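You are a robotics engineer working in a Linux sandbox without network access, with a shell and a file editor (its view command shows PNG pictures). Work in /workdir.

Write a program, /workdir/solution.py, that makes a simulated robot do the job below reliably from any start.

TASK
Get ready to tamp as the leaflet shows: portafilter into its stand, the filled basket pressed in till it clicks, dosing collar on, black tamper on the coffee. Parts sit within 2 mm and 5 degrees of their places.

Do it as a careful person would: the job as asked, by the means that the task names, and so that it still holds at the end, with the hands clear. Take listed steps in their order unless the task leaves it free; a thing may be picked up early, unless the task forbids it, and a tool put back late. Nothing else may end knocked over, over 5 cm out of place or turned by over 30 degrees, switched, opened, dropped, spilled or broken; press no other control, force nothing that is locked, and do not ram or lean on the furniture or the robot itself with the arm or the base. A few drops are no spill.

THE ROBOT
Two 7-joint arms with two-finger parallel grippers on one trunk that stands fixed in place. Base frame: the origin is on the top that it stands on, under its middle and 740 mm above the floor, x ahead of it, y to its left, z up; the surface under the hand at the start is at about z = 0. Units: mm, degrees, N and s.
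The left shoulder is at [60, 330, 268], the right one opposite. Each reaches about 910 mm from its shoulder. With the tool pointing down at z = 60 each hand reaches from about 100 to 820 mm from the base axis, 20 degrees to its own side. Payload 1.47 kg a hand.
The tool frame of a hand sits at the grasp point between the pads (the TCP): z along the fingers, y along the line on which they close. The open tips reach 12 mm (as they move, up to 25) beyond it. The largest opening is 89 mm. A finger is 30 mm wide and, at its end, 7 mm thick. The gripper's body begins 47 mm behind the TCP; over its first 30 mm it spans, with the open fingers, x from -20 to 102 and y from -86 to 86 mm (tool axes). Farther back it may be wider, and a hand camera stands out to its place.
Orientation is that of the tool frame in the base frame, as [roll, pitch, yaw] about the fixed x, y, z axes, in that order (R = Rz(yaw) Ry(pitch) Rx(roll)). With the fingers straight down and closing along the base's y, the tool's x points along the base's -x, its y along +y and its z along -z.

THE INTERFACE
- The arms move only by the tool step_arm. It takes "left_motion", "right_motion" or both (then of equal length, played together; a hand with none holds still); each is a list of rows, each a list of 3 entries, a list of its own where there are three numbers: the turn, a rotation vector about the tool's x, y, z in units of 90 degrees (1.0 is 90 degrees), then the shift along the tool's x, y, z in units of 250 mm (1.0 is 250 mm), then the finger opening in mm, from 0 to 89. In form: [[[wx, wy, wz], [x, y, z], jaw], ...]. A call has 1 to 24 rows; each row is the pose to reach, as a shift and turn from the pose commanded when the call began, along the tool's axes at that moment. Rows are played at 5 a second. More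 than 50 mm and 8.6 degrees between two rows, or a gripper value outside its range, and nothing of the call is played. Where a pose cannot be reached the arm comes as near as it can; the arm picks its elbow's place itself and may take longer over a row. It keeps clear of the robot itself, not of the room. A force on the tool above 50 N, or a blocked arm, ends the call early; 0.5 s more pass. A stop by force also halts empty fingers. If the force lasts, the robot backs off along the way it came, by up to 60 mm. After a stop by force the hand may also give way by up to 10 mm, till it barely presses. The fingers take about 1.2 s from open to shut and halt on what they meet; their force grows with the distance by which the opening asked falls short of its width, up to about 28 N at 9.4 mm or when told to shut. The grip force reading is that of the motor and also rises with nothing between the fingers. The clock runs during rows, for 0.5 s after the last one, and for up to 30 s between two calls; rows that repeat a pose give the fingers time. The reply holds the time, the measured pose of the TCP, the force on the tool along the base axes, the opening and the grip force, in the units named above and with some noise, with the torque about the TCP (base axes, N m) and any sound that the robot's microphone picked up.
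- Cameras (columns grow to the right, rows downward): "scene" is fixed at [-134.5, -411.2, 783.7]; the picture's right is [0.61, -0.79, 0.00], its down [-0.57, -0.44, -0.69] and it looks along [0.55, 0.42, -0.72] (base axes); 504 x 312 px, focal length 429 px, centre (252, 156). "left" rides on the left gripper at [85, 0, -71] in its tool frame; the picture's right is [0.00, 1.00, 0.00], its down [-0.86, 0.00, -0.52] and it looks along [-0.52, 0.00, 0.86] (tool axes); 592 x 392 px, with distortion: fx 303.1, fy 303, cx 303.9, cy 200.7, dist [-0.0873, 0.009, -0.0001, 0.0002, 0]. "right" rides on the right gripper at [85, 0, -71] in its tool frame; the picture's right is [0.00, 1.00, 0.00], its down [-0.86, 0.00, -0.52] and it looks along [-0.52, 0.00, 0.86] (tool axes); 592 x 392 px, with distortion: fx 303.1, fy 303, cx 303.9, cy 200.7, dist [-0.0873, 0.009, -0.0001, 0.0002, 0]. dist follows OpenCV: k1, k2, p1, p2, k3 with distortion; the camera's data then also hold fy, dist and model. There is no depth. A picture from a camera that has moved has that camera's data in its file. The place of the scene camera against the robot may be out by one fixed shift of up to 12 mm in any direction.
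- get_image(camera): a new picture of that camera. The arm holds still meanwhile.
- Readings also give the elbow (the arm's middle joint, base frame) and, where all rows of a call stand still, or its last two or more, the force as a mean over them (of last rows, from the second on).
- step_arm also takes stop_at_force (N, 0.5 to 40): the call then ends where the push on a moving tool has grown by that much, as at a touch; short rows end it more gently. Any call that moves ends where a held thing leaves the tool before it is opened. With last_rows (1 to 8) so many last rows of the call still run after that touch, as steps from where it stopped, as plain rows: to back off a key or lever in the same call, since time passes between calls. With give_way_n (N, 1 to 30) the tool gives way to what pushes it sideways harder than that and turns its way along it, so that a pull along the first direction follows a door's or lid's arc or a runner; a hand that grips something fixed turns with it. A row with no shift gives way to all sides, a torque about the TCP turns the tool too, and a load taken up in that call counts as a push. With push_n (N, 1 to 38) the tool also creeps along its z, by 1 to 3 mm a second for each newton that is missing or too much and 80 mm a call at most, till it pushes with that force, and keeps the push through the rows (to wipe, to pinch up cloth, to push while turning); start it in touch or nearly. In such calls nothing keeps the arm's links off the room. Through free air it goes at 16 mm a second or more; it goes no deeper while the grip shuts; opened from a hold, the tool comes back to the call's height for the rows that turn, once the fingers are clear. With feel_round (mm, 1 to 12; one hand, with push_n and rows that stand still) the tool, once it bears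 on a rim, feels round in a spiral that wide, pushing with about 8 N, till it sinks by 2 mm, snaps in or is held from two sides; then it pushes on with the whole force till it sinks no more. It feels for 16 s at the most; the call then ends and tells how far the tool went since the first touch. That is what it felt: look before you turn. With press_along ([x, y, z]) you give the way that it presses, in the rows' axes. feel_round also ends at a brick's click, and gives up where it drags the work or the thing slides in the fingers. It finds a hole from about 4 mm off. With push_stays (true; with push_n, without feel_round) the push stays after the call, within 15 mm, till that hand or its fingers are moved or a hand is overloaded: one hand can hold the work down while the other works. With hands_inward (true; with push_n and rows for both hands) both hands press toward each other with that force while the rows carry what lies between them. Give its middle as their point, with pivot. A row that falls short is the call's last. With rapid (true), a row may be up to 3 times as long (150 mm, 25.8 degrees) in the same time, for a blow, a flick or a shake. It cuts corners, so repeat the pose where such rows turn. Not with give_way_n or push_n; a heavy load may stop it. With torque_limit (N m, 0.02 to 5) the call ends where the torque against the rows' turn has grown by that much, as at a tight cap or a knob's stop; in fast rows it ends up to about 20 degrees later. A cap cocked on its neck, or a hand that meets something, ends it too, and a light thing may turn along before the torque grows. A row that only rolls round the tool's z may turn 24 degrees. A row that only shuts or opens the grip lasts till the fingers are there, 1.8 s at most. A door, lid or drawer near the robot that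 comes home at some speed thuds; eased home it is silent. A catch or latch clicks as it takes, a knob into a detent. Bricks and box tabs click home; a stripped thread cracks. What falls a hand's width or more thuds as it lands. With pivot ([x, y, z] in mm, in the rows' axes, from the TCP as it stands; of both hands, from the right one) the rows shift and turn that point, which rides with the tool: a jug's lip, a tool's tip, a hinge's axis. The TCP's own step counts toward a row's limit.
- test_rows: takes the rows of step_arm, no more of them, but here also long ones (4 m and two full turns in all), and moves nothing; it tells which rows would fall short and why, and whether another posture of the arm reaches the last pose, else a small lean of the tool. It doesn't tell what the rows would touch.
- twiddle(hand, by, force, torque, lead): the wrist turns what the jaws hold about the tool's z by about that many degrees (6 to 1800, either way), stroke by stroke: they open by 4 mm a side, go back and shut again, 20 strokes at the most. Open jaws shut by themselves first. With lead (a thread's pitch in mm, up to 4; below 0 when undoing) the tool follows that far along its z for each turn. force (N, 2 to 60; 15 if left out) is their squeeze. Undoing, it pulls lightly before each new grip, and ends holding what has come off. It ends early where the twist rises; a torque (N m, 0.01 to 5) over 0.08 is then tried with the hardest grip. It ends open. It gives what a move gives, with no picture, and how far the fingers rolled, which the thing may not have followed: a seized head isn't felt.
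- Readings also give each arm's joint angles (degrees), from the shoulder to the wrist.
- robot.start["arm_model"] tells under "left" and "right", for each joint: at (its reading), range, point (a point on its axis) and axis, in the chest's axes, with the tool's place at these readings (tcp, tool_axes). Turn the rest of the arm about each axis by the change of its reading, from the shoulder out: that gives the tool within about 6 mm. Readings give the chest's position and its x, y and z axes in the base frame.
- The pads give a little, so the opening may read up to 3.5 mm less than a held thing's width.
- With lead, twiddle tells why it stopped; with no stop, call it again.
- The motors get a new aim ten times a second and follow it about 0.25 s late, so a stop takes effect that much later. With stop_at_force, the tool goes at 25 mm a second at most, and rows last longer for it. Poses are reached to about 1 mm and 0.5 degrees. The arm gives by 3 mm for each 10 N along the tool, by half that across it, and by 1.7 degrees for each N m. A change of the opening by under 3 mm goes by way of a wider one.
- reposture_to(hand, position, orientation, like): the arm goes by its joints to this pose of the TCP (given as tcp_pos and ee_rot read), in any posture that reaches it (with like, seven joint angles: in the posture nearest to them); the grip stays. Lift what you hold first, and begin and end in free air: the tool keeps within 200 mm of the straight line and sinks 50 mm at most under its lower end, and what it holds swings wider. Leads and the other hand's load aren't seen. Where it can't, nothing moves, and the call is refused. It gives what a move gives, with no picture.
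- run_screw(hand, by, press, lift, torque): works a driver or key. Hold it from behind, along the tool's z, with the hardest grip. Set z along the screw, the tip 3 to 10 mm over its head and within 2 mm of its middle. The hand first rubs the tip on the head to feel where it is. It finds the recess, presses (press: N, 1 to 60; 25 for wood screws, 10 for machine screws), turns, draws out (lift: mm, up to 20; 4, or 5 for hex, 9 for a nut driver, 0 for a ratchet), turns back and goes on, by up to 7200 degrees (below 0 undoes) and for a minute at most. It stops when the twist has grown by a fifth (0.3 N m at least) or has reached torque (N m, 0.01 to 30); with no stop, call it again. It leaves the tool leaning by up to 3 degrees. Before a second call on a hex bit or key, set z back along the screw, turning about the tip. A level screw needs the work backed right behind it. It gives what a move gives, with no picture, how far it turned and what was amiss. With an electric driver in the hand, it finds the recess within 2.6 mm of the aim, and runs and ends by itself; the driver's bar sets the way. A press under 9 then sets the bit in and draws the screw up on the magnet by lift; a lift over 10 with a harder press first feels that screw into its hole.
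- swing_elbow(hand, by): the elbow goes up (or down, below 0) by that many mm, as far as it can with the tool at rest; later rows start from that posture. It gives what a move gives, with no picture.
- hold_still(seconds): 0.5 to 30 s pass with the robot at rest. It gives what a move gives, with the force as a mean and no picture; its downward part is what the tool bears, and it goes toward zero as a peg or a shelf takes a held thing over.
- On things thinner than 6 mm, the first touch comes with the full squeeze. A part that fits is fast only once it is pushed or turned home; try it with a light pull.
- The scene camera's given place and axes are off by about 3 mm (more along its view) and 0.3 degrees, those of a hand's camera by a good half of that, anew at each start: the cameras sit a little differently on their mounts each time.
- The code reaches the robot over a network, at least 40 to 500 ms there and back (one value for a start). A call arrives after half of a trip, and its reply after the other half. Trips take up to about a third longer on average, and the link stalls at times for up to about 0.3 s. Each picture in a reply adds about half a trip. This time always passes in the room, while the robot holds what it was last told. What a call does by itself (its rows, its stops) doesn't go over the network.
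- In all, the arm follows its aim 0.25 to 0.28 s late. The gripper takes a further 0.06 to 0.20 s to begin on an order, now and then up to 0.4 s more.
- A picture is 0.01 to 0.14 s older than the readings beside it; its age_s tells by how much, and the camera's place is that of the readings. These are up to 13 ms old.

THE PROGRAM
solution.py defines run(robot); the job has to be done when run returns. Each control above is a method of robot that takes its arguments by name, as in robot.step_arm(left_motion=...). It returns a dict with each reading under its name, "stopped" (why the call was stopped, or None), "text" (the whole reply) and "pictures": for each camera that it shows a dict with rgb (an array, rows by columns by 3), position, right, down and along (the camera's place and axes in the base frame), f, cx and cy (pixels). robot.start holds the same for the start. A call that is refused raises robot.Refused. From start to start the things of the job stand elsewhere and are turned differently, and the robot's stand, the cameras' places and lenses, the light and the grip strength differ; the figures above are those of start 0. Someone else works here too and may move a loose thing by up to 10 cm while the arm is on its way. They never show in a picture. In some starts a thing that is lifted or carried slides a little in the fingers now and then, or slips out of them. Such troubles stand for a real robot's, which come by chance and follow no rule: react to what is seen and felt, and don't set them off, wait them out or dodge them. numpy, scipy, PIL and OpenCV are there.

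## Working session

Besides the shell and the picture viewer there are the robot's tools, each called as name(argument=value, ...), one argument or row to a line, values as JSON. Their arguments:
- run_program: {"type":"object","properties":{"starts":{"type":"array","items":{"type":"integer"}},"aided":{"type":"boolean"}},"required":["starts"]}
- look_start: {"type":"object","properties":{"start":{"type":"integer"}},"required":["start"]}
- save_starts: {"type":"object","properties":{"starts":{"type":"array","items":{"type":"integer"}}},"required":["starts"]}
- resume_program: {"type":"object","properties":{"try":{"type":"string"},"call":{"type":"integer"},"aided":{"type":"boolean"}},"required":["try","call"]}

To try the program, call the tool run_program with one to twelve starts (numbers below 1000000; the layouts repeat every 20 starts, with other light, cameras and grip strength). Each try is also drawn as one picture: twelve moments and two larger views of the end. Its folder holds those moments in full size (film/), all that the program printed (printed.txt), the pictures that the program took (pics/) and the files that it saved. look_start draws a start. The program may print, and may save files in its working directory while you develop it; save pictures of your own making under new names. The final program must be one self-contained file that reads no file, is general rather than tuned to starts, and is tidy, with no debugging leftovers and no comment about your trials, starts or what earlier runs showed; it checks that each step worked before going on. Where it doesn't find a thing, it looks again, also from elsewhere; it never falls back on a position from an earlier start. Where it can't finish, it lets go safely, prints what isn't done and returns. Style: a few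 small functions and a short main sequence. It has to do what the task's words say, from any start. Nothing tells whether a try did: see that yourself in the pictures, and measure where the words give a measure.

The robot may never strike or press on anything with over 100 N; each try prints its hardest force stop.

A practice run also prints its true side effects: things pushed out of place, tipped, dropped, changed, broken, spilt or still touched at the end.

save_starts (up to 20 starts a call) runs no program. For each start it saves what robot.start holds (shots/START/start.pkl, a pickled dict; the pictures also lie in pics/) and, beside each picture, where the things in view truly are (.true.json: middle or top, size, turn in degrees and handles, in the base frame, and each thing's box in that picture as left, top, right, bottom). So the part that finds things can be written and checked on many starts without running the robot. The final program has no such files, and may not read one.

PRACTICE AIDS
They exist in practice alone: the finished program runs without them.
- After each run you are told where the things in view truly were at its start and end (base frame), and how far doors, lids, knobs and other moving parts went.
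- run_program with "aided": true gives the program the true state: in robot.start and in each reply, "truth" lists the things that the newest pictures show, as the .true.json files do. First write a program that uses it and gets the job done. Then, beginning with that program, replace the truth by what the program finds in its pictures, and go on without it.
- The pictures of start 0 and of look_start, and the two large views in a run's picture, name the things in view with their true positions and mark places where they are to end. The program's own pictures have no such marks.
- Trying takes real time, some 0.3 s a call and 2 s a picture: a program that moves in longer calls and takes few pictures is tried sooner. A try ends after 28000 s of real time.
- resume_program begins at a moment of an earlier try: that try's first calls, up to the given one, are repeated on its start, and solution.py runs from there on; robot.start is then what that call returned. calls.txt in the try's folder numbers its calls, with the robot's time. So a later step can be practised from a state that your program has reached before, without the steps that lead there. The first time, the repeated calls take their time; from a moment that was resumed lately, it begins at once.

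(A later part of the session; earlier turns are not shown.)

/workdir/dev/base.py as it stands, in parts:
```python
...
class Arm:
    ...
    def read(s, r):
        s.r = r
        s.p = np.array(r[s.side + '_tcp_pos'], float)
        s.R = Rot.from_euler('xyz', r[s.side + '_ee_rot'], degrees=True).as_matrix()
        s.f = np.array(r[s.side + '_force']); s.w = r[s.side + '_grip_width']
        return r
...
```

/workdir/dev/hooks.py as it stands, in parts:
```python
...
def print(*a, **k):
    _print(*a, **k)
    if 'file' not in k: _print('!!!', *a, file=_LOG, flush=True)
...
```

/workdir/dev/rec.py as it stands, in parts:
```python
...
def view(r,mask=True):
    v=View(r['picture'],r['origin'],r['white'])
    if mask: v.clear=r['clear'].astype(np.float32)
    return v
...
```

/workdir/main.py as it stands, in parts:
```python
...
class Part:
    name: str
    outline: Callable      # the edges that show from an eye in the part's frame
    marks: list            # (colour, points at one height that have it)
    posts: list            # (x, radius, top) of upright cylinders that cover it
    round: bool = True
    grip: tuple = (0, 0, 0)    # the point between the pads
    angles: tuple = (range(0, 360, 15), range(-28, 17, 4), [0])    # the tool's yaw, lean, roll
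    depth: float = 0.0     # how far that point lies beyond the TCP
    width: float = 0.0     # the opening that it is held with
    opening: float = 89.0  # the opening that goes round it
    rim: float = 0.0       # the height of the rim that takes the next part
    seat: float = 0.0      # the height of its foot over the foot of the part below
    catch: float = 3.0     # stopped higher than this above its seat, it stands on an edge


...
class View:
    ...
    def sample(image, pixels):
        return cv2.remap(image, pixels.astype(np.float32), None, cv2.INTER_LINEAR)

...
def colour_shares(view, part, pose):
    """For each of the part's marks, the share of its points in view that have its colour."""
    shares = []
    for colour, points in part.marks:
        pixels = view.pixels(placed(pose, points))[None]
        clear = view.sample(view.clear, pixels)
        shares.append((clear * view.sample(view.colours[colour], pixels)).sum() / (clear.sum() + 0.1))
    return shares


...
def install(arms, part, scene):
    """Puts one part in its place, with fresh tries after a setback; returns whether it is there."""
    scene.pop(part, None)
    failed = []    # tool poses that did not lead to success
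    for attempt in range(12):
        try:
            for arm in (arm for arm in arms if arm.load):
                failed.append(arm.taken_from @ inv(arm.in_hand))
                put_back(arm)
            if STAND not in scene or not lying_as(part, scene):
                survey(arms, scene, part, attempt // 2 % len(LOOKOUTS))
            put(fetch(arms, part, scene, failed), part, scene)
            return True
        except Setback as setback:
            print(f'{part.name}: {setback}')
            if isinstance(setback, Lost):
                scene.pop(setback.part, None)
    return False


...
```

```bash
cd /workdir && python3 - <<'EOF'
s=open('main.py').read()
def rep(a,b):
    global s
    assert s.count(a)==1,(a,s.count(a))
    s=s.replace(a,b)
rep('''        shares.append((clear * view.sample(view.colours[colour], pixels)).sum() / (clear.sum() + 0.1))
''','''        matching = clear * view.sample(view.colours[colour], pixels)
        shares.append(matching.sum() / (clear.sum() + 0.1))
''')
rep('''    angles: tuple = (range(0, 360, 15), range(-28, 17, 4), [0])    # the tool's yaw, lean, roll
    depth: float = 0.0     # how far that point lies beyond the TCP
''','''    depth: float = 0.0     # how far that point lies beyond the TCP
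    angles: tuple = (range(0, 360, 15), range(-28, 17, 4), [0])    # the tool's yaw, lean, roll
''')
rep('''            print(f'{part.name}: {setback}')''','''            print(f'Setback: {setback}.')''')
open('main.py','w').write(s)
EOF
awk 'length>100{print FILENAME": "FNR": "length}' main.py; sed -n '828,990p' main.py
```

```text
    pick(arm, part, scene, failed)
    return arm


# ---------------------------------------------------------------- setting down

NUDGES = [(0, 0), *(placed(turn(z=angle), [radius, 0, 0])[:2] for radius in (1.1, 2.1)
                    for angle in (0, 120, 240, 60, 180, 300))]


def aim(arm, part, scene):
    """Looks at the seat past the held part; returns the pose it is to get, and the view."""
    below, seat = STACK[STACK.index(part) - 1], seat_of(part, scene)
    spin = min((turn(z=yaw) for yaw in (range(0, 360, 15) if part.round else [0])),
               key=lambda spin: awkwardness(arm, seat @ spin @ inv(arm.in_hand), part,
                                            {k: v for k, v in scene.items() if k not in STACK}))
    tool = seat @ spin @ inv(arm.in_hand)
    side = np.sign(tool[1, 1]) * -arm.sign
    sight = [55, 0, arm.in_hand[2, 3] + 68] if part.round else [20, 180 * side, 165]
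    arm.travel(shift(*placed(scene[below], [0, 0, below.rim]) - placed(tool, sight)) @ tool)
    view = check_hold(arm)
    guide = STAND if below is PORTAFILTER else below    # steel shows poorly in the steel cup
    scene[guide], support = measure([view], guide, scene[guide], 4, 1, 0)
    if support < GOOD_FIT:
        raise Lost(STAND)
    if guide is not below:
        scene[below] = seat_of(below, scene)
    return seat_of(part, scene) @ spin, view


def lower(arm, part, seat):
    """Lowers the held part into its seat; where it catches on an edge, tries beside it."""
    def tool_for(pose, height):
        return shift(z=height) @ pose @ inv(arm.in_hand)

    def height():
        return arm.load_pose[2, 3] - seat[2, 3]

    entry = STACK[STACK.index(part) - 1].rim - part.seat + 7
    arm.glide(tool_for(seat, entry + 25), touch=6)
    arm.glide(tool_for(seat, entry), touch=6)
    for nudge in NUDGES:
        check_hold(arm)
        arm.glide(tool_for(shift(*nudge) @ seat, entry), touch=6)
        if not arm.glide(tool_for(shift(*nudge) @ seat, -5), touch=2.5, pace=1.2):
            raise Lost(STAND)
        if part is TAMPER and part.catch < height() < 22:
            arm.feel_in()
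        if height() < part.catch:
            arm.glide(shift(z=-5 - height()) @ arm.told, touch=4, pace=1.2)
            check_hold(arm)
            if height() < part.catch and tilt(arm.load_pose) < 9:
                return
        arm.rise(entry - min(0.0, height()) - (arm.told @ arm.in_hand)[2, 3] + seat[2, 3])
    raise Setback(f'the {part.name} does not go home')


def centre(arm, scene, seat, far_view):
    """Slides the seated load, and all parts under it, within their play onto the stand's axis."""
    for _ in range(3):
        arm.in_hand = inv(arm.pose) @ levelled(arm.load_pose, seat[2, 3])
        views = [far_view, check_hold(arm, doubts=(1.5, 0.5, 1))]
        stand, support = measure(views, STAND, scene[STAND], 1.5, 1, 0)
        middles = [arm.load_pose]
        if arm.load is TAMPER:    # it has play in the parts round it
            middles.append(measure(views[1:], COLLAR, scene[COLLAR], 1.5, 1, 0)[0])
        error = (stand - np.mean(middles, axis=0))[:2, 3]
        if support < GOOD_FIT or not 0.6 < norm(error) < 3.5:
            return
        arm.creep(error)


def inspect(arm, part, scene, seat):
    """Checks that the part, let go, sits in its seat."""
    view = arm.look()
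    pose, support = measure([view], part, seat, 2.5, 3, 3)
    if support < GOOD_FIT or colour_shares(view, part, pose)[0] < 0.5:
        raise Lost(part, 'is not in its place')
    scene[part] = pose
    if apart(pose, seat)[0] > 4.5 or tilt(pose) > 6:
        raise Setback(f'the {part.name} does not sit right')
    scene[part] = levelled(pose, seat[2, 3])


def press_till_click(arm, scene):
    """Presses on the basket's rim with both fingertips."""
    opening = 57
    on_rim = (shift(*placed(scene[BASKET], [0, 0, BASKET.rim + tip_reach(opening)]))
              @ hanging(heading(arm.pose[:, 0])))
    arm.jaw = opening
    for force in (4, 8, 14):
        if arm.clicked:
            break
        arm.glide(shift(z=15) @ on_rim)
        arm.glide(shift(z=-6) @ on_rim, touch=force)
    arm.glide(shift(z=30) @ on_rim)
    arm.set_jaw(OPEN)
    if not arm.clicked:
        raise Setback('the basket did not click')


def put(arm, part, scene):
    seat, view = aim(arm, part, scene)
    try:
        lower(arm, part, seat)
    except Lost:
        if arm.load:    # else it has slipped, and may have dropped into its seat
            raise
    if arm.load and part is not BASKET:    # the basket rests high till it is pressed
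        with suppress(Setback):
            centre(arm, scene, seat, view)
    let_go(arm)
    if part is BASKET:
        inspect(arm, part, scene, seat)
        press_till_click(arm, scene)
    inspect(arm, part, scene, seat)


def put_back(arm):
    """Sets the load down where it was taken."""
    tool = arm.taken_from @ inv(arm.in_hand)
    if apart(arm.told, tool)[0] > 10:
        lift(arm)
        arm.travel(shift(z=CARRY_HEIGHT) @ tool)
        arm.glide(shift(z=-2) @ tool, touch=3)
    let_go(arm)


# ---------------------------------------------------------------- the job

def install(arms, part, scene):
    """Puts one part in its place, with fresh tries after a setback; returns whether it is there."""
    scene.pop(part, None)
    failed = []    # tool poses that did not lead to success
    for attempt in range(12):
        try:
            for arm in (arm for arm in arms if arm.load):
                failed.append(arm.taken_from @ inv(arm.in_hand))
                put_back(arm)
            if STAND not in scene or not lying_as(part, scene):
                survey(arms, scene, part, attempt // 2 % len(LOOKOUTS))
            put(fetch(arms, part, scene, failed), part, scene)
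            return True
        except Setback as setback:
            print(f'Setback: {setback}.')
            if isinstance(setback, Lost):
                scene.pop(setback.part, None)
    return False


def run(robot):
    arms, scene, to_do = [Arm(robot, 'left'), Arm(robot, 'right')], {}, STACK[1:]
    with suppress(Setback, robot.Refused):
        for arm in arms:
            arm.withdraw()
            arm.calibrate()
        while to_do and install(arms, to_do[0], scene):
            to_do.pop(0)
    for arm in arms:
        with suppress(Setback, robot.Refused):
            if arm.load:
                put_back(arm)
        with suppress(Setback, robot.Refused):
```

```bash
cd /workdir && cp main.py dev/main_v4.py && cp main.py solution.py && python3 -c "import solution"
```

```text
(no output)
```

run_program(
  starts=[120,121,122,123,124,125,126,127,128,129],
)

```text
start 120: the program ran to its end; ended at 366 s after 231 calls; force stops 0; side effects: none; picture: runs/033_start120/film.png
truly, at the start (base frame, mm): tamping stand middle [353.0, 9.0, 28.0], turned -101.0 degrees; bottomless portafilter middle [325.0, 278.0, 21.0], turned -81.0 degrees; dosing collar middle [426.0, -137.0, 22.0], turned 150.0 degrees; black tamper middle [385.0, -313.0, 49.0], turned 158.0 degrees; filled coffee basket middle [260.0, -238.0, 20.0], turned -66.0 degrees; tamping fittings board middle [340.0, -190.0, 4.0], turned -90.0 degrees; tamping leaflet middle [598.0, 1.0, 133.0], turned -92.0 degrees; tamping parts board middle [340.0, 210.0, 4.0], turned -90.0 degrees; empty filter basket middle [280.0, -138.0, 20.0], turned -90.0 degrees
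truly, at the end (base frame, mm): tamping stand middle [353.0, 9.0, 28.0], turned -101.0 degrees; bottomless portafilter middle [337.0, 13.0, 53.0], turned -102.0 degrees; dosing collar middle [400.0, -1.0, 75.0], turned 152.0 degrees; black tamper middle [400.0, 0.0, 100.0], turned 177.0 degrees; filled coffee basket middle [400.0, 0.0, 56.0], turned -64.0 degrees; green t-shirt middle [252.0, 633.0, 44.0], its own corners (two of the hem, then the upper outer ends) [[244.0, 727.0, 4.0], [271.0, 623.0, 2.0], [123.0, 714.0, 12.0], [312.0, 702.0, 1.0]], the middle of its top edge [220.0, 523.0, 4.0], 12% lying open; tamping parts board middle [340.0, 210.0, 4.0], turned -90.0 degrees; tamping fittings board middle [340.0, -190.0, 4.0], turned -90.0 degrees
Ready to tamp.

start 121: the program ran to its end; ended at 350 s after 214 calls; force stops 0; side effects: none; picture: runs/033_start121/film.png
truly, at the start (base frame, mm): tamping stand middle [315.0, -39.0, 28.0], turned -89.0 degrees; bottomless portafilter middle [206.0, 101.0, 19.0], turned 76.0 degrees; dosing collar middle [398.0, -175.0, 22.0], turned -82.0 degrees; black tamper middle [411.0, -311.0, 52.0], turned 21.0 degrees; filled coffee basket middle [291.0, -364.0, 17.0], turned 129.0 degrees; tamping leaflet middle [612.0, -130.0, 133.0], turned -88.0 degrees; tamping parts board middle [340.0, 157.0, 4.0], turned -98.0 degrees; empty filter basket middle [284.0, -188.0, 20.0], turned -82.0 degrees; tamping fittings board middle [350.0, -232.0, 4.0], turned -82.0 degrees
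truly, at the end (base frame, mm): tamping stand middle [315.0, -39.0, 28.0], turned -89.0 degrees; bottomless portafilter middle [297.0, -41.0, 53.0], turned -88.0 degrees; dosing collar middle [362.0, -39.0, 75.0], turned -82.0 degrees; black tamper middle [362.0, -38.0, 100.0], turned 38.0 degrees; filled coffee basket middle [362.0, -38.0, 56.0], turned 144.0 degrees; green t-shirt middle [252.0, 583.0, 44.0], its own corners (two of the hem, then the upper outer ends) [[244.0, 677.0, 4.0], [271.0, 573.0, 2.0], [123.0, 664.0, 12.0], [312.0, 652.0, 1.0]], the middle of its top edge [220.0, 473.0, 4.0], 12% lying open; tamping fittings board middle [350.0, -232.0, 4.0], turned -82.0 degrees; empty filter basket middle [284.0, -188.0, 20.0], turned -82.0 degrees
Ready to tamp.

start 122: the program ran to its end; ended at 381 s after 230 calls; force stops 0; side effects: none; picture: runs/033_start122/film.png
truly, at the start (base frame, mm): tamping stand middle [302.0, 57.0, 28.0], turned -77.0 degrees; bottomless portafilter middle [310.0, 247.0, 21.0], turned 105.0 degrees; dosing collar middle [331.0, -114.0, 22.0], turned 3.0 degrees; black tamper middle [283.0, -280.0, 44.0], turned -132.0 degrees; filled coffee basket middle [173.0, -214.0, 20.0], turned 99.0 degrees; tamping leaflet middle [550.0, 51.0, 133.0], turned -90.0 degrees; tamping fittings board middle [290.0, -140.0, 4.0], turned -90.0 degrees; tamping parts board middle [294.0, 273.0, 4.0], turned -84.0 degrees; empty filter basket middle [230.0, -88.0, 20.0], turned -90.0 degrees
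truly, at the end (base frame, mm): tamping stand middle [302.0, 57.0, 28.0], turned -77.0 degrees; bottomless portafilter middle [285.0, 53.0, 53.0], turned -76.0 degrees; dosing collar middle [348.0, 68.0, 75.0], turned 30.0 degrees; black tamper middle [349.0, 68.0, 100.0], turned -134.0 degrees; filled coffee basket middle [348.0, 68.0, 56.0], turned 96.0 degrees; green t-shirt middle [202.0, 683.0, 44.0], its own corners (two of the hem, then the upper outer ends) [[194.0, 777.0, 4.0], [221.0, 673.0, 2.0], [73.0, 764.0, 12.0], [262.0, 752.0, 1.0]], the middle of its top edge [170.0, 573.0, 4.0], 12% lying open; tamping parts board middle [294.0, 273.0, 4.0], turned -84.0 degrees
Setback: the tamper is not where it was expected.
Ready to tamp.

start 123: the program ran to its end; ended at 373 s after 233 calls; force stops 0; side effects: none; picture: runs/033_start123/film.png
truly, at the start (base frame, mm): tamping stand middle [277.0, -30.0, 28.0], turned -88.0 degrees; bottomless portafilter middle [292.0, 274.0, 19.0], turned 23.0 degrees; dosing collar middle [181.0, -351.0, 20.0], turned -158.0 degrees; black tamper middle [394.0, -336.0, 52.0], turned -105.0 degrees; filled coffee basket middle [293.0, -310.0, 20.0], turned -21.0 degrees; tamping leaflet middle [545.0, -36.0, 133.0], turned -90.0 degrees; tamping fittings board middle [290.0, -257.0, 4.0], turned -92.0 degrees; tamping parts board middle [285.0, 159.0, 4.0], turned -95.0 degrees; empty filter basket middle [232.0, -203.0, 20.0], turned -92.0 degrees
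truly, at the end (base frame, mm): tamping stand middle [277.0, -30.0, 28.0], turned -88.0 degrees; bottomless portafilter middle [260.0, -31.0, 53.0], turned -89.0 degrees; dosing collar middle [326.0, -29.0, 75.0], turned -157.0 degrees; black tamper middle [325.0, -29.0, 100.0], turned -82.0 degrees; filled coffee basket middle [325.0, -30.0, 56.0], turned -19.0 degrees; green t-shirt middle [203.0, 583.0, 44.0], its own corners (two of the hem, then the upper outer ends) [[194.0, 677.0, 4.0], [222.0, 573.0, 2.0], [74.0, 664.0, 12.0], [262.0, 652.0, 1.0]], the middle of its top edge [170.0, 473.0, 4.0], 12% lying open; tamping fittings board middle [290.0, -257.0, 4.0], turned -92.0 degrees; empty filter basket middle [232.0, -203.0, 20.0], turned -92.0 degrees
Setback: the tamper is not in the hand.
Ready to tamp.

start 124: the program ran to its end; ended at 359 s after 247 calls; force stops 0; side effects: none; picture: runs/033_start124/film.png
truly, at the start (base frame, mm): tamping stand middle [265.0, 8.0, 28.0], turned -97.0 degrees; bottomless portafilter middle [229.0, 282.0, 21.0], turned -38.0 degrees; dosing collar middle [391.0, -150.0, 22.0], turned 104.0 degrees; black tamper middle [292.0, -313.0, 49.0], turned 47.0 degrees; filled coffee basket middle [183.0, -315.0, 17.0], turned -139.0 degrees; tamping leaflet middle [569.0, -50.0, 133.0], turned -91.0 degrees; tamping parts board middle [309.0, 215.0, 4.0], turned -90.0 degrees; tamping fittings board middle [290.0, -190.0, 4.0], turned -90.0 degrees; empty filter basket middle [230.0, -138.0, 20.0], turned -90.0 degrees
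truly, at the end (base frame, mm): tamping stand middle [265.0, 8.0, 28.0], turned -97.0 degrees; bottomless portafilter middle [247.0, 10.0, 53.0], turned -97.0 degrees; dosing collar middle [311.0, 2.0, 75.0], turned 97.0 degrees; black tamper middle [312.0, 2.0, 100.0], turned 70.0 degrees; filled coffee basket middle [312.0, 1.0, 56.0], turned -144.0 degrees; green t-shirt middle [203.0, 633.0, 44.0], its own corners (two of the hem, then the upper outer ends) [[194.0, 727.0, 4.0], [222.0, 623.0, 2.0], [74.0, 714.0, 12.0], [262.0, 702.0, 1.0]], the middle of its top edge [170.0, 523.0, 4.0], 12% lying open; tamping parts board middle [309.0, 215.0, 4.0], turned -90.0 degrees; tamping fittings board middle [290.0, -190.0, 4.0], turned -90.0 degrees
Setback: the tamper is not where it was expected.
Ready to tamp.

start 125: the program ran to its end; ended at 453 s after 302 calls; force stops 0; side effects: none; picture: runs/033_start125/film.png
truly, at the start (base frame, mm): tamping stand middle [323.0, 3.0, 28.0], turned -87.0 degrees; bottomless portafilter middle [302.0, 178.0, 21.0], turned 55.0 degrees; dosing collar middle [186.0, -155.0, 19.0], turned -3.0 degrees; black tamper middle [399.0, -352.0, 44.0], turned -98.0 degrees; filled coffee basket middle [203.0, -273.0, 18.0], turned -102.0 degrees; tamping leaflet middle [595.0, 10.0, 133.0], turned -92.0 degrees; tamping fittings board middle [340.0, -190.0, 4.0], turned -90.0 degrees; tamping parts board middle [335.0, 208.0, 4.0], turned -90.0 degrees; empty filter basket middle [280.0, -138.0, 20.0], turned -90.0 degrees
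truly, at the end (base frame, mm): tamping stand middle [323.0, 3.0, 28.0], turned -87.0 degrees; bottomless portafilter middle [305.0, 1.0, 53.0], turned -86.0 degrees; dosing collar middle [370.0, 6.0, 75.0], turned 19.0 degrees; black tamper middle [370.0, 6.0, 100.0], turned -81.0 degrees; filled coffee basket middle [370.0, 6.0, 56.0], turned -162.0 degrees; green t-shirt middle [252.0, 633.0, 44.0], its own corners (two of the hem, then the upper outer ends) [[244.0, 727.0, 4.0], [271.0, 623.0, 2.0], [123.0, 714.0, 12.0], [312.0, 702.0, 1.0]], the middle of its top edge [220.0, 523.0, 4.0], 12% lying open; tamping parts board middle [335.0, 208.0, 4.0], turned -90.0 degrees; tamping fittings board middle [340.0, -190.0, 4.0], turned -90.0 degrees
Setback: the dosing collar is not in the hand.
Setback: the fingers do not get round the upturned collar.
Setback: the dosing collar is not in the hand.
Ready to tamp.

start 126: the program ran to its end; ended at 510 s after 258 calls; force stops 0; side effects: none; picture: runs/033_start126/film.png
truly, at the start (base frame, mm): tamping stand middle [336.0, 113.0, 28.0], turned -88.0 degrees; bottomless portafilter middle [273.0, 329.0, 21.0], turned -37.0 degrees; dosing collar middle [343.0, -173.0, 22.0], turned -114.0 degrees; black tamper middle [491.0, -176.0, 48.0], turned -50.0 degrees; filled coffee basket middle [225.0, -152.0, 20.0], turned 126.0 degrees; tamping leaflet middle [614.0, 95.0, 133.0], turned -88.0 degrees; tamping parts board middle [340.0, 310.0, 4.0], turned -90.0 degrees; tamping fittings board middle [341.0, -90.0, 4.0], turned -89.0 degrees; empty filter basket middle [280.0, -39.0, 20.0], turned -89.0 degrees
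truly, at the end (base frame, mm): tamping stand middle [336.0, 113.0, 28.0], turned -88.0 degrees; bottomless portafilter middle [318.0, 112.0, 53.0], turned -88.0 degrees; dosing collar middle [384.0, 115.0, 75.0], turned -96.0 degrees; black tamper middle [384.0, 115.0, 100.0], turned -48.0 degrees; filled coffee basket middle [383.0, 115.0, 56.0], turned 129.0 degrees; tamping parts board middle [340.0, 310.0, 4.0], turned -90.0 degrees; green t-shirt middle [252.0, 733.0, 44.0], its own corners (two of the hem, then the upper outer ends) [[244.0, 827.0, 4.0], [271.0, 723.0, 2.0], [123.0, 814.0, 12.0], [312.0, 802.0, 1.0]], the middle of its top edge [220.0, 623.0, 4.0], 12% lying open
Setback: the filled basket is not in the hand.
Ready to tamp.

start 127: the program ran to its end; ended at 381 s after 235 calls; force stops 0; side effects: none; picture: runs/033_start127/film.png
truly, at the start (base frame, mm): tamping stand middle [301.0, 6.0, 28.0], turned 103.0 degrees; bottomless portafilter middle [240.0, 248.0, 21.0], turned 26.0 degrees; dosing collar middle [430.0, -167.0, 22.0], turned 41.0 degrees; black tamper middle [341.0, -304.0, 52.0], turned -163.0 degrees; filled coffee basket middle [218.0, -299.0, 20.0], turned 178.0 degrees; tamping leaflet middle [608.0, -17.0, 133.0], turned -93.0 degrees; tamping fittings board middle [350.0, -209.0, 4.0], turned -95.0 degrees; empty filter basket middle [295.0, -152.0, 20.0], turned -95.0 degrees; tamping parts board middle [332.0, 227.0, 4.0], turned -83.0 degrees
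truly, at the end (base frame, mm): tamping stand middle [301.0, 6.0, 28.0], turned 103.0 degrees; bottomless portafilter middle [319.0, 9.0, 53.0], turned 103.0 degrees; dosing collar middle [255.0, -5.0, 75.0], turned 34.0 degrees; black tamper middle [255.0, -6.0, 100.0], turned -142.0 degrees; filled coffee basket middle [255.0, -5.0, 56.0], turned 178.0 degrees; green t-shirt middle [252.0, 633.0, 44.0], its own corners (two of the hem, then the upper outer ends) [[244.0, 727.0, 4.0], [271.0, 623.0, 2.0], [123.0, 714.0, 12.0], [312.0, 702.0, 1.0]], the middle of its top edge [220.0, 523.0, 4.0], 12% lying open; tamping parts board middle [332.0, 227.0, 4.0], turned -83.0 degrees; tamping fittings board middle [350.0, -209.0, 4.0], turned -95.0 degrees
Setback: the portafilter is not in the hand.
Ready to tamp.

start 128: the program ran to its end; ended at 317 s after 214 calls; force stops 0; side effects: none; picture: runs/033_start128/film.png
truly, at the start (base frame, mm): tamping stand middle [275.0, 36.0, 28.0], turned 89.0 degrees; bottomless portafilter middle [374.0, 231.0, 21.0], turned 159.0 degrees; dosing collar middle [341.0, -105.0, 22.0], turned -92.0 degrees; black tamper middle [404.0, -238.0, 52.0], turned 147.0 degrees; filled coffee basket middle [166.0, -199.0, 20.0], turned 159.0 degrees; tamping leaflet middle [565.0, 100.0, 133.0], turned -90.0 degrees; tamping fittings board middle [284.0, -152.0, 4.0], turned -92.0 degrees; empty filter basket middle [226.0, -98.0, 20.0], turned -92.0 degrees; tamping parts board middle [291.0, 275.0, 4.0], turned -96.0 degrees
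truly, at the end (base frame, mm): tamping stand middle [275.0, 36.0, 28.0], turned 89.0 degrees; bottomless portafilter middle [293.0, 35.0, 53.0], turned 88.0 degrees; dosing collar middle [228.0, 37.0, 75.0], turned -80.0 degrees; black tamper middle [228.0, 38.0, 100.0], turned 175.0 degrees; filled coffee basket middle [228.0, 37.0, 56.0], turned 156.0 degrees; green t-shirt middle [202.0, 683.0, 44.0], its own corners (two of the hem, then the upper outer ends) [[194.0, 777.0, 4.0], [221.0, 673.0, 2.0], [73.0, 764.0, 12.0], [262.0, 752.0, 1.0]], the middle of its top edge [170.0, 573.0, 4.0], 12% lying open; tamping parts board middle [297.0, 272.0, 4.0], turned -96.0 degrees
Ready to tamp.

start 129: the program ran to its end; ended at 396 s after 238 calls; force stops 0; side effects: none; picture: runs/033_start129/film.png
truly, at the start (base frame, mm): tamping stand middle [273.0, 19.0, 28.0], turned -83.0 degrees; bottomless portafilter middle [345.0, 151.0, 21.0], turned -85.0 degrees; dosing collar middle [366.0, -132.0, 22.0], turned 12.0 degrees; black tamper middle [409.0, -275.0, 52.0], turned -48.0 degrees; filled coffee basket middle [192.0, -291.0, 20.0], turned 170.0 degrees; tamping leaflet middle [570.0, 65.0, 133.0], turned -90.0 degrees; tamping fittings board middle [289.0, -193.0, 4.0], turned -91.0 degrees; empty filter basket middle [230.0, -139.0, 20.0], turned -91.0 degrees; tamping parts board middle [290.0, 210.0, 4.0], turned -90.0 degrees
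truly, at the end (base frame, mm): tamping stand middle [273.0, 19.0, 28.0], turned -83.0 degrees; bottomless portafilter middle [256.0, 16.0, 53.0], turned -82.0 degrees; dosing collar middle [321.0, 25.0, 75.0], turned 45.0 degrees; black tamper middle [321.0, 24.0, 100.0], turned -26.0 degrees; filled coffee basket middle [320.0, 25.0, 56.0], turned 176.0 degrees; green t-shirt middle [202.0, 633.0, 44.0], its own corners (two of the hem, then the upper outer ends) [[194.0, 727.0, 4.0], [221.0, 623.0, 2.0], [73.0, 714.0, 12.0], [262.0, 702.0, 1.0]], the middle of its top edge [170.0, 523.0, 4.0], 12% lying open; tamping parts board middle [290.0, 210.0, 4.0], turned -90.0 degrees; tamping fittings board middle [289.0, -193.0, 4.0], turned -91.0 degrees
Setback: the dosing collar is not in the hand.
Ready to tamp.
```

View /workdir/runs/033_start125/film.png

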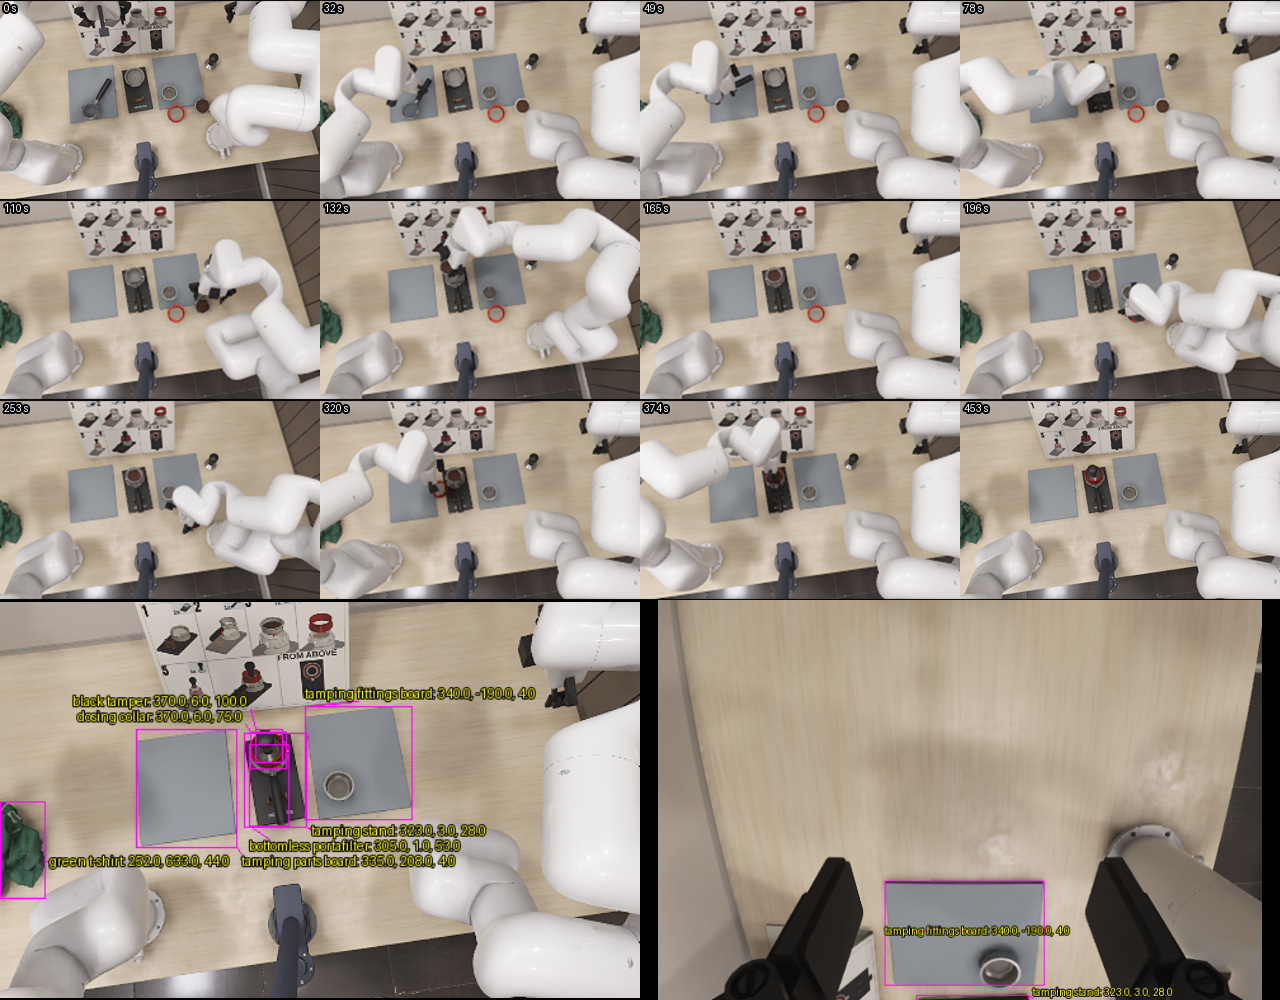

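run_program(
  starts=[130,131,132,133,134,135,136,137,138,139],
)

```text
start 130: the program ran to its end; ended at 347 s after 230 calls; force stops 0; side effects: none; picture: runs/034_start130/film.png
truly, at the start (base frame, mm): tamping stand middle [343.0, -83.0, 28.0], turned -95.0 degrees; bottomless portafilter middle [382.0, 136.0, 21.0], turned 131.0 degrees; dosing collar middle [422.0, -209.0, 22.0], turned -77.0 degrees; black tamper middle [396.0, -448.0, 44.0], turned 102.0 degrees; filled coffee basket middle [236.0, -406.0, 19.0], turned -117.0 degrees; tamping leaflet middle [607.0, -50.0, 133.0], turned -90.0 degrees; tamping fittings board middle [341.0, -293.0, 4.0], turned -88.0 degrees; tamping parts board middle [331.0, 121.0, 4.0], turned -97.0 degrees; empty filter basket middle [279.0, -243.0, 20.0], turned -88.0 degrees
truly, at the end (base frame, mm): tamping stand middle [343.0, -83.0, 28.0], turned -95.0 degrees; bottomless portafilter middle [326.0, -83.0, 53.0], turned -95.0 degrees; dosing collar middle [392.0, -89.0, 75.0], turned -83.0 degrees; black tamper middle [391.0, -88.0, 100.0], turned 112.0 degrees; filled coffee basket middle [391.0, -89.0, 56.0], turned -76.0 degrees; green t-shirt middle [253.0, 533.0, 44.0], its own corners (two of the hem, then the upper outer ends) [[244.0, 627.0, 4.0], [272.0, 523.0, 2.0], [124.0, 614.0, 12.0], [312.0, 602.0, 1.0]], the middle of its top edge [220.0, 423.0, 4.0], 12% lying open; tamping fittings board middle [341.0, -293.0, 4.0], turned -88.0 degrees; empty filter basket middle [279.0, -243.0, 20.0], turned -88.0 degrees
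Setback: the tamper is not where it was expected.
Ready to tamp.

start 131: the program ran to its end; ended at 452 s after 266 calls; force stops 0; side effects: none; picture: runs/034_start131/film.png
truly, at the start (base frame, mm): tamping stand middle [329.0, 10.0, 28.0], turned -90.0 degrees; bottomless portafilter middle [257.0, 191.0, 21.0], turned -146.0 degrees; dosing collar middle [226.0, -242.0, 22.0], turned 163.0 degrees; black tamper middle [465.0, -316.0, 48.0], turned -171.0 degrees; filled coffee basket middle [372.0, -352.0, 12.0], turned 19.0 degrees; tamping leaflet middle [611.0, 24.0, 133.0], turned -92.0 degrees; tamping parts board middle [331.0, 201.0, 4.0], turned -90.0 degrees; empty filter basket middle [280.0, -138.0, 20.0], turned -90.0 degrees; tamping fittings board middle [340.0, -190.0, 4.0], turned -90.0 degrees
truly, at the end (base frame, mm): tamping stand middle [329.0, 10.0, 28.0], turned -90.0 degrees; bottomless portafilter middle [312.0, 11.0, 53.0], turned -91.0 degrees; dosing collar middle [377.0, 10.0, 75.0], turned 177.0 degrees; black tamper middle [377.0, 10.0, 100.0], turned -154.0 degrees; filled coffee basket middle [377.0, 10.0, 56.0], turned 61.0 degrees; green t-shirt middle [252.0, 633.0, 44.0], its own corners (two of the hem, then the upper outer ends) [[244.0, 727.0, 4.0], [271.0, 623.0, 2.0], [123.0, 714.0, 12.0], [312.0, 702.0, 1.0]], the middle of its top edge [220.0, 523.0, 4.0], 12% lying open; tamping parts board middle [331.0, 201.0, 4.0], turned -90.0 degrees; tamping fittings board middle [340.0, -190.0, 4.0], turned -90.0 degrees
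Setback: the filled basket is not where it was expected.
Setback: the filled basket is not in the hand.
Setback: the upturned collar is not where it was expected.
Ready to tamp.

start 132: the program ran to its end; ended at 429 s after 231 calls; force stops 0; side effects: none; picture: runs/034_start132/film.png
truly, at the start (base frame, mm): tamping stand middle [371.0, 2.0, 28.0], turned 82.0 degrees; bottomless portafilter middle [303.0, 297.0, 21.0], turned -149.0 degrees; dosing collar middle [132.0, -172.0, 14.0], turned -87.0 degrees; black tamper middle [347.0, -320.0, 49.0], turned -115.0 degrees; filled coffee basket middle [234.0, -280.0, 20.0], turned -146.0 degrees; tamping leaflet middle [610.0, 64.0, 133.0], turned -90.0 degrees; tamping fittings board middle [348.0, -195.0, 4.0], turned -91.0 degrees; empty filter basket middle [289.0, -142.0, 20.0], turned -91.0 degrees; tamping parts board middle [350.0, 226.0, 4.0], turned -79.0 degrees
truly, at the end (base frame, mm): tamping stand middle [371.0, 2.0, 28.0], turned 82.0 degrees; bottomless portafilter middle [388.0, -2.0, 53.0], turned 81.0 degrees; dosing collar middle [324.0, 8.0, 75.0], turned -80.0 degrees; black tamper middle [323.0, 9.0, 100.0], turned -95.0 degrees; filled coffee basket middle [324.0, 9.0, 56.0], turned -143.0 degrees; green t-shirt middle [252.0, 633.0, 44.0], its own corners (two of the hem, then the upper outer ends) [[244.0, 727.0, 4.0], [271.0, 623.0, 2.0], [123.0, 714.0, 12.0], [312.0, 702.0, 1.0]], the middle of its top edge [220.0, 523.0, 4.0], 12% lying open; tamping parts board middle [350.0, 226.0, 4.0], turned -79.0 degrees; tamping fittings board middle [348.0, -195.0, 4.0], turned -91.0 degrees
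Ready to tamp.

start 133: the program ran to its end; ended at 356 s after 235 calls; force stops 0; side effects: none; picture: runs/034_start133/film.png
truly, at the start (base frame, mm): tamping stand middle [313.0, 13.0, 28.0], turned -100.0 degrees; bottomless portafilter middle [237.0, 202.0, 19.0], turned 87.0 degrees; dosing collar middle [406.0, -165.0, 22.0], turned -99.0 degrees; black tamper middle [366.0, -288.0, 52.0], turned -57.0 degrees; filled coffee basket middle [225.0, -306.0, 17.0], turned -176.0 degrees; tamping fittings board middle [344.0, -206.0, 4.0], turned -99.0 degrees; tamping leaflet middle [603.0, 26.0, 133.0], turned -90.0 degrees; empty filter basket middle [292.0, -146.0, 20.0], turned -99.0 degrees; tamping parts board middle [363.0, 212.0, 4.0], turned -89.0 degrees
truly, at the end (base frame, mm): tamping stand middle [313.0, 13.0, 28.0], turned -100.0 degrees; bottomless portafilter middle [296.0, 15.0, 53.0], turned -99.0 degrees; dosing collar middle [360.0, 5.0, 75.0], turned -93.0 degrees; black tamper middle [360.0, 5.0, 100.0], turned -36.0 degrees; filled coffee basket middle [360.0, 4.0, 56.0], turned -170.0 degrees; green t-shirt middle [252.0, 633.0, 44.0], its own corners (two of the hem, then the upper outer ends) [[244.0, 727.0, 4.0], [271.0, 623.0, 2.0], [123.0, 714.0, 12.0], [312.0, 702.0, 1.0]], the middle of its top edge [220.0, 523.0, 4.0], 12% lying open; tamping parts board middle [363.0, 212.0, 4.0], turned -89.0 degrees; tamping fittings board middle [344.0, -206.0, 4.0], turned -99.0 degrees
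Ready to tamp.

start 134: the program ran to its end; ended at 321 s after 211 calls; force stops 0; side effects: none; picture: runs/034_start134/film.png
truly, at the start (base frame, mm): tamping stand middle [223.0, 0.0, 28.0], turned -82.0 degrees; bottomless portafilter middle [247.0, 216.0, 21.0], turned 39.0 degrees; dosing collar middle [440.0, -142.0, 22.0], turned -132.0 degrees; black tamper middle [386.0, -293.0, 52.0], turned 104.0 degrees; filled coffee basket middle [263.0, -258.0, 20.0], turned -22.0 degrees; tamping leaflet middle [617.0, 18.0, 133.0], turned -89.0 degrees; tamping parts board middle [335.0, 213.0, 4.0], turned -86.0 degrees; empty filter basket middle [280.0, -138.0, 20.0], turned -90.0 degrees; tamping fittings board middle [340.0, -190.0, 4.0], turned -90.0 degrees
truly, at the end (base frame, mm): tamping stand middle [223.0, 0.0, 28.0], turned -82.0 degrees; bottomless portafilter middle [205.0, -3.0, 53.0], turned -82.0 degrees; dosing collar middle [271.0, 6.0, 75.0], turned -138.0 degrees; filled coffee basket middle [270.0, 6.0, 56.0], turned 0.0 degrees; green t-shirt middle [253.0, 633.0, 44.0], its own corners (two of the hem, then the upper outer ends) [[244.0, 727.0, 4.0], [272.0, 623.0, 2.0], [124.0, 714.0, 12.0], [312.0, 702.0, 1.0]], the middle of its top edge [220.0, 523.0, 4.0], 12% lying open; tamping parts board middle [335.0, 213.0, 4.0], turned -86.0 degrees; tamping fittings board middle [340.0, -190.0, 4.0], turned -90.0 degrees
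Ready to tamp.

start 135: the program ran to its end; ended at 334 s after 219 calls; force stops 0; side effects: none; picture: runs/034_start135/film.png
truly, at the start (base frame, mm): tamping stand middle [331.0, 17.0, 28.0], turned -92.0 degrees; bottomless portafilter middle [332.0, 288.0, 21.0], turned -102.0 degrees; dosing collar middle [371.0, -104.0, 22.0], turned 167.0 degrees; black tamper middle [370.0, -202.0, 52.0], turned -46.0 degrees; tamping parts board middle [340.0, 202.0, 4.0], turned -87.0 degrees; tamping leaflet middle [607.0, -45.0, 133.0], turned -86.0 degrees; tamping fittings board middle [340.0, -190.0, 4.0], turned -90.0 degrees; empty filter basket middle [280.0, -138.0, 20.0], turned -90.0 degrees
truly, at the end (base frame, mm): tamping stand middle [331.0, 17.0, 28.0], turned -92.0 degrees; bottomless portafilter middle [313.0, 17.0, 53.0], turned -92.0 degrees; dosing collar middle [379.0, 15.0, 75.0], turned 165.0 degrees; black tamper middle [379.0, 15.0, 100.0], turned -33.0 degrees; filled coffee basket middle [379.0, 15.0, 56.0], turned 57.0 degrees; green t-shirt middle [252.0, 633.0, 44.0], its own corners (two of the hem, then the upper outer ends) [[244.0, 727.0, 4.0], [271.0, 623.0, 2.0], [123.0, 714.0, 12.0], [312.0, 702.0, 1.0]], the middle of its top edge [220.0, 523.0, 4.0], 12% lying open; tamping parts board middle [340.0, 202.0, 4.0], turned -87.0 degrees; tamping fittings board middle [340.0, -190.0, 4.0], turned -90.0 degrees
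Ready to tamp.

start 136: the program ran to its end; ended at 336 s after 210 calls; force stops 0; side effects: none; picture: runs/034_start136/film.png
truly, at the start (base frame, mm): tamping stand middle [310.0, -34.0, 28.0], turned -78.0 degrees; bottomless portafilter middle [204.0, 223.0, 21.0], turned 21.0 degrees; dosing collar middle [357.0, -166.0, 22.0], turned -175.0 degrees; black tamper middle [410.0, -272.0, 52.0], turned 161.0 degrees; tamping leaflet middle [560.0, -40.0, 133.0], turned -90.0 degrees; tamping parts board middle [294.0, 176.0, 4.0], turned -93.0 degrees; tamping fittings board middle [290.0, -240.0, 4.0], turned -90.0 degrees; empty filter basket middle [230.0, -188.0, 20.0], turned -90.0 degrees
truly, at the end (base frame, mm): tamping stand middle [310.0, -34.0, 28.0], turned -78.0 degrees; bottomless portafilter middle [292.0, -38.0, 53.0], turned -78.0 degrees; dosing collar middle [356.0, -24.0, 75.0], turned -176.0 degrees; black tamper middle [357.0, -24.0, 100.0], turned 172.0 degrees; filled coffee basket middle [356.0, -24.0, 56.0], turned 4.0 degrees; green t-shirt middle [202.0, 583.0, 44.0], its own corners (two of the hem, then the upper outer ends) [[194.0, 677.0, 4.0], [221.0, 573.0, 2.0], [73.0, 664.0, 12.0], [262.0, 652.0, 1.0]], the middle of its top edge [170.0, 473.0, 4.0], 12% lying open; tamping fittings board middle [290.0, -240.0, 4.0], turned -90.0 degrees; empty filter basket middle [230.0, -188.0, 20.0], turned -90.0 degrees
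Ready to tamp.

start 137: the program ran to its end; ended at 366 s after 216 calls; force stops 0; side effects: none; picture: runs/034_start137/film.png
truly, at the start (base frame, mm): tamping stand middle [282.0, 24.0, 28.0], turned -89.0 degrees; bottomless portafilter middle [303.0, 312.0, 21.0], turned 124.0 degrees; dosing collar middle [388.0, -94.0, 20.0], turned -91.0 degrees; black tamper middle [364.0, -202.0, 52.0], turned -157.0 degrees; filled coffee basket middle [195.0, -243.0, 20.0], turned -35.0 degrees; tamping leaflet middle [560.0, 10.0, 133.0], turned -90.0 degrees; tamping fittings board middle [285.0, -186.0, 4.0], turned -90.0 degrees; empty filter basket middle [225.0, -133.0, 20.0], turned -90.0 degrees; tamping parts board middle [311.0, 229.0, 4.0], turned -83.0 degrees
truly, at the end (base frame, mm): tamping stand middle [282.0, 24.0, 28.0], turned -89.0 degrees; bottomless portafilter middle [265.0, 23.0, 53.0], turned -89.0 degrees; dosing collar middle [330.0, 24.0, 75.0], turned -90.0 degrees; black tamper middle [330.0, 26.0, 100.0], turned -141.0 degrees; filled coffee basket middle [330.0, 25.0, 56.0], turned -34.0 degrees; green t-shirt middle [202.0, 633.0, 44.0], its own corners (two of the hem, then the upper outer ends) [[194.0, 727.0, 4.0], [221.0, 623.0, 2.0], [73.0, 714.0, 12.0], [262.0, 702.0, 1.0]], the middle of its top edge [170.0, 523.0, 4.0], 12% lying open; tamping parts board middle [311.0, 232.0, 4.0], turned -82.0 degrees; tamping fittings board middle [285.0, -186.0, 4.0], turned -90.0 degrees
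Ready to tamp.

start 138: the program ran to its end; ended at 424 s after 215 calls; force stops 0; side effects: none; picture: runs/034_start138/film.png
truly, at the start (base frame, mm): tamping stand middle [351.0, 10.0, 28.0], turned -91.0 degrees; bottomless portafilter middle [260.0, 335.0, 19.0], turned -9.0 degrees; black tamper middle [470.0, -276.0, 52.0], turned -44.0 degrees; filled coffee basket middle [172.0, -197.0, 12.0], turned -117.0 degrees; tamping leaflet middle [609.0, 24.0, 133.0], turned -88.0 degrees; tamping parts board middle [347.0, 220.0, 4.0], turned -88.0 degrees; tamping fittings board middle [359.0, -193.0, 4.0], turned -89.0 degrees; empty filter basket middle [298.0, -142.0, 20.0], turned -89.0 degrees
truly, at the end (base frame, mm): tamping stand middle [351.0, 10.0, 28.0], turned -91.0 degrees; bottomless portafilter middle [333.0, 9.0, 53.0], turned -91.0 degrees; dosing collar middle [398.0, 8.0, 75.0], turned -58.0 degrees; black tamper middle [398.0, 8.0, 100.0], turned -30.0 degrees; filled coffee basket middle [398.0, 8.0, 56.0], turned -59.0 degrees; green t-shirt middle [253.0, 633.0, 44.0], its own corners (two of the hem, then the upper outer ends) [[244.0, 727.0, 4.0], [272.0, 623.0, 2.0], [124.0, 714.0, 12.0], [312.0, 702.0, 1.0]], the middle of its top edge [220.0, 523.0, 4.0], 12% lying open; tamping parts board middle [347.0, 220.0, 4.0], turned -88.0 degrees; tamping fittings board middle [359.0, -193.0, 4.0], turned -89.0 degrees
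Setback: the upturned collar is not where it was expected.
Ready to tamp.

start 139: the program ran to its end; ended at 341 s after 230 calls; force stops 0; side effects: none; picture: runs/034_start139/film.png
truly, at the start (base frame, mm): tamping stand middle [322.0, 18.0, 28.0], turned -83.0 degrees; bottomless portafilter middle [243.0, 324.0, 19.0], turned -37.0 degrees; dosing collar middle [426.0, -107.0, 22.0], turned -173.0 degrees; black tamper middle [426.0, -235.0, 52.0], turned -136.0 degrees; filled coffee basket middle [247.0, -264.0, 20.0], turned 95.0 degrees; tamping leaflet middle [596.0, 81.0, 133.0], turned -94.0 degrees; tamping fittings board middle [340.0, -190.0, 4.0], turned -90.0 degrees; tamping parts board middle [330.0, 228.0, 4.0], turned -89.0 degrees; empty filter basket middle [280.0, -138.0, 20.0], turned -90.0 degrees
truly, at the end (base frame, mm): tamping stand middle [322.0, 18.0, 28.0], turned -83.0 degrees; bottomless portafilter middle [305.0, 15.0, 53.0], turned -82.0 degrees; dosing collar middle [369.0, 24.0, 75.0], turned -166.0 degrees; black tamper middle [370.0, 24.0, 100.0], turned -114.0 degrees; filled coffee basket middle [370.0, 24.0, 56.0], turned 134.0 degrees; green t-shirt middle [252.0, 633.0, 44.0], its own corners (two of the hem, then the upper outer ends) [[244.0, 727.0, 4.0], [271.0, 623.0, 2.0], [123.0, 714.0, 12.0], [312.0, 702.0, 1.0]], the middle of its top edge [220.0, 523.0, 4.0], 12% lying open; tamping parts board middle [330.0, 228.0, 4.0], turned -89.0 degrees; tamping fittings board middle [340.0, -190.0, 4.0], turned -90.0 degrees
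Ready to tamp.
```

```bash
cd /workdir && cat dev/last.py; ls runs/034_start130/pics | tail -5; ls runs/034_start130; cat runs/034_start130/pics/$(ls runs/034_start130/pics | grep json | tail -1)
```

```text
import sys,glob,cv2,numpy as np
ims=[]
for run in sorted(r for a in sys.argv[1:] for r in glob.glob('runs/'+a)):
    p=sorted(glob.glob(run+'/pics/*.png'))[-1]
    im=cv2.imread(p)[60:392,120:480].copy()
    cv2.putText(im,run.split('start')[1],(5,25),0,0.9,(0,255,255),2); ims.append(cv2.resize(im,None,fx=.7,fy=.7,interpolation=cv2.INTER_AREA))
while len(ims)%5: ims.append(np.zeros_like(ims[0]))
cv2.imwrite('pics/a.png',np.vstack([np.hstack(ims[i:i+5]) for i in range(0,len(ims),5)]))
254_right.png
257_right.json
257_right.png
262_right.json
262_right.png
calls.txt
film
film.png
pics
printed.txt
solution.py
{"position": [406.4, -167.5, 258.0], "right": [-0.9844, -0.1754, 0.0041], "down": [-0.1503, 0.8544, 0.4975], "along": [-0.0908, 0.4891, -0.8675], "f": 303.1, "cx": 303.9, "cy": 200.7, "fy": 303.0, "dist": [-0.0873, 0.009, -0.0001, 0.0002, 0], "model": "radial", "age_s": 0.019}
```

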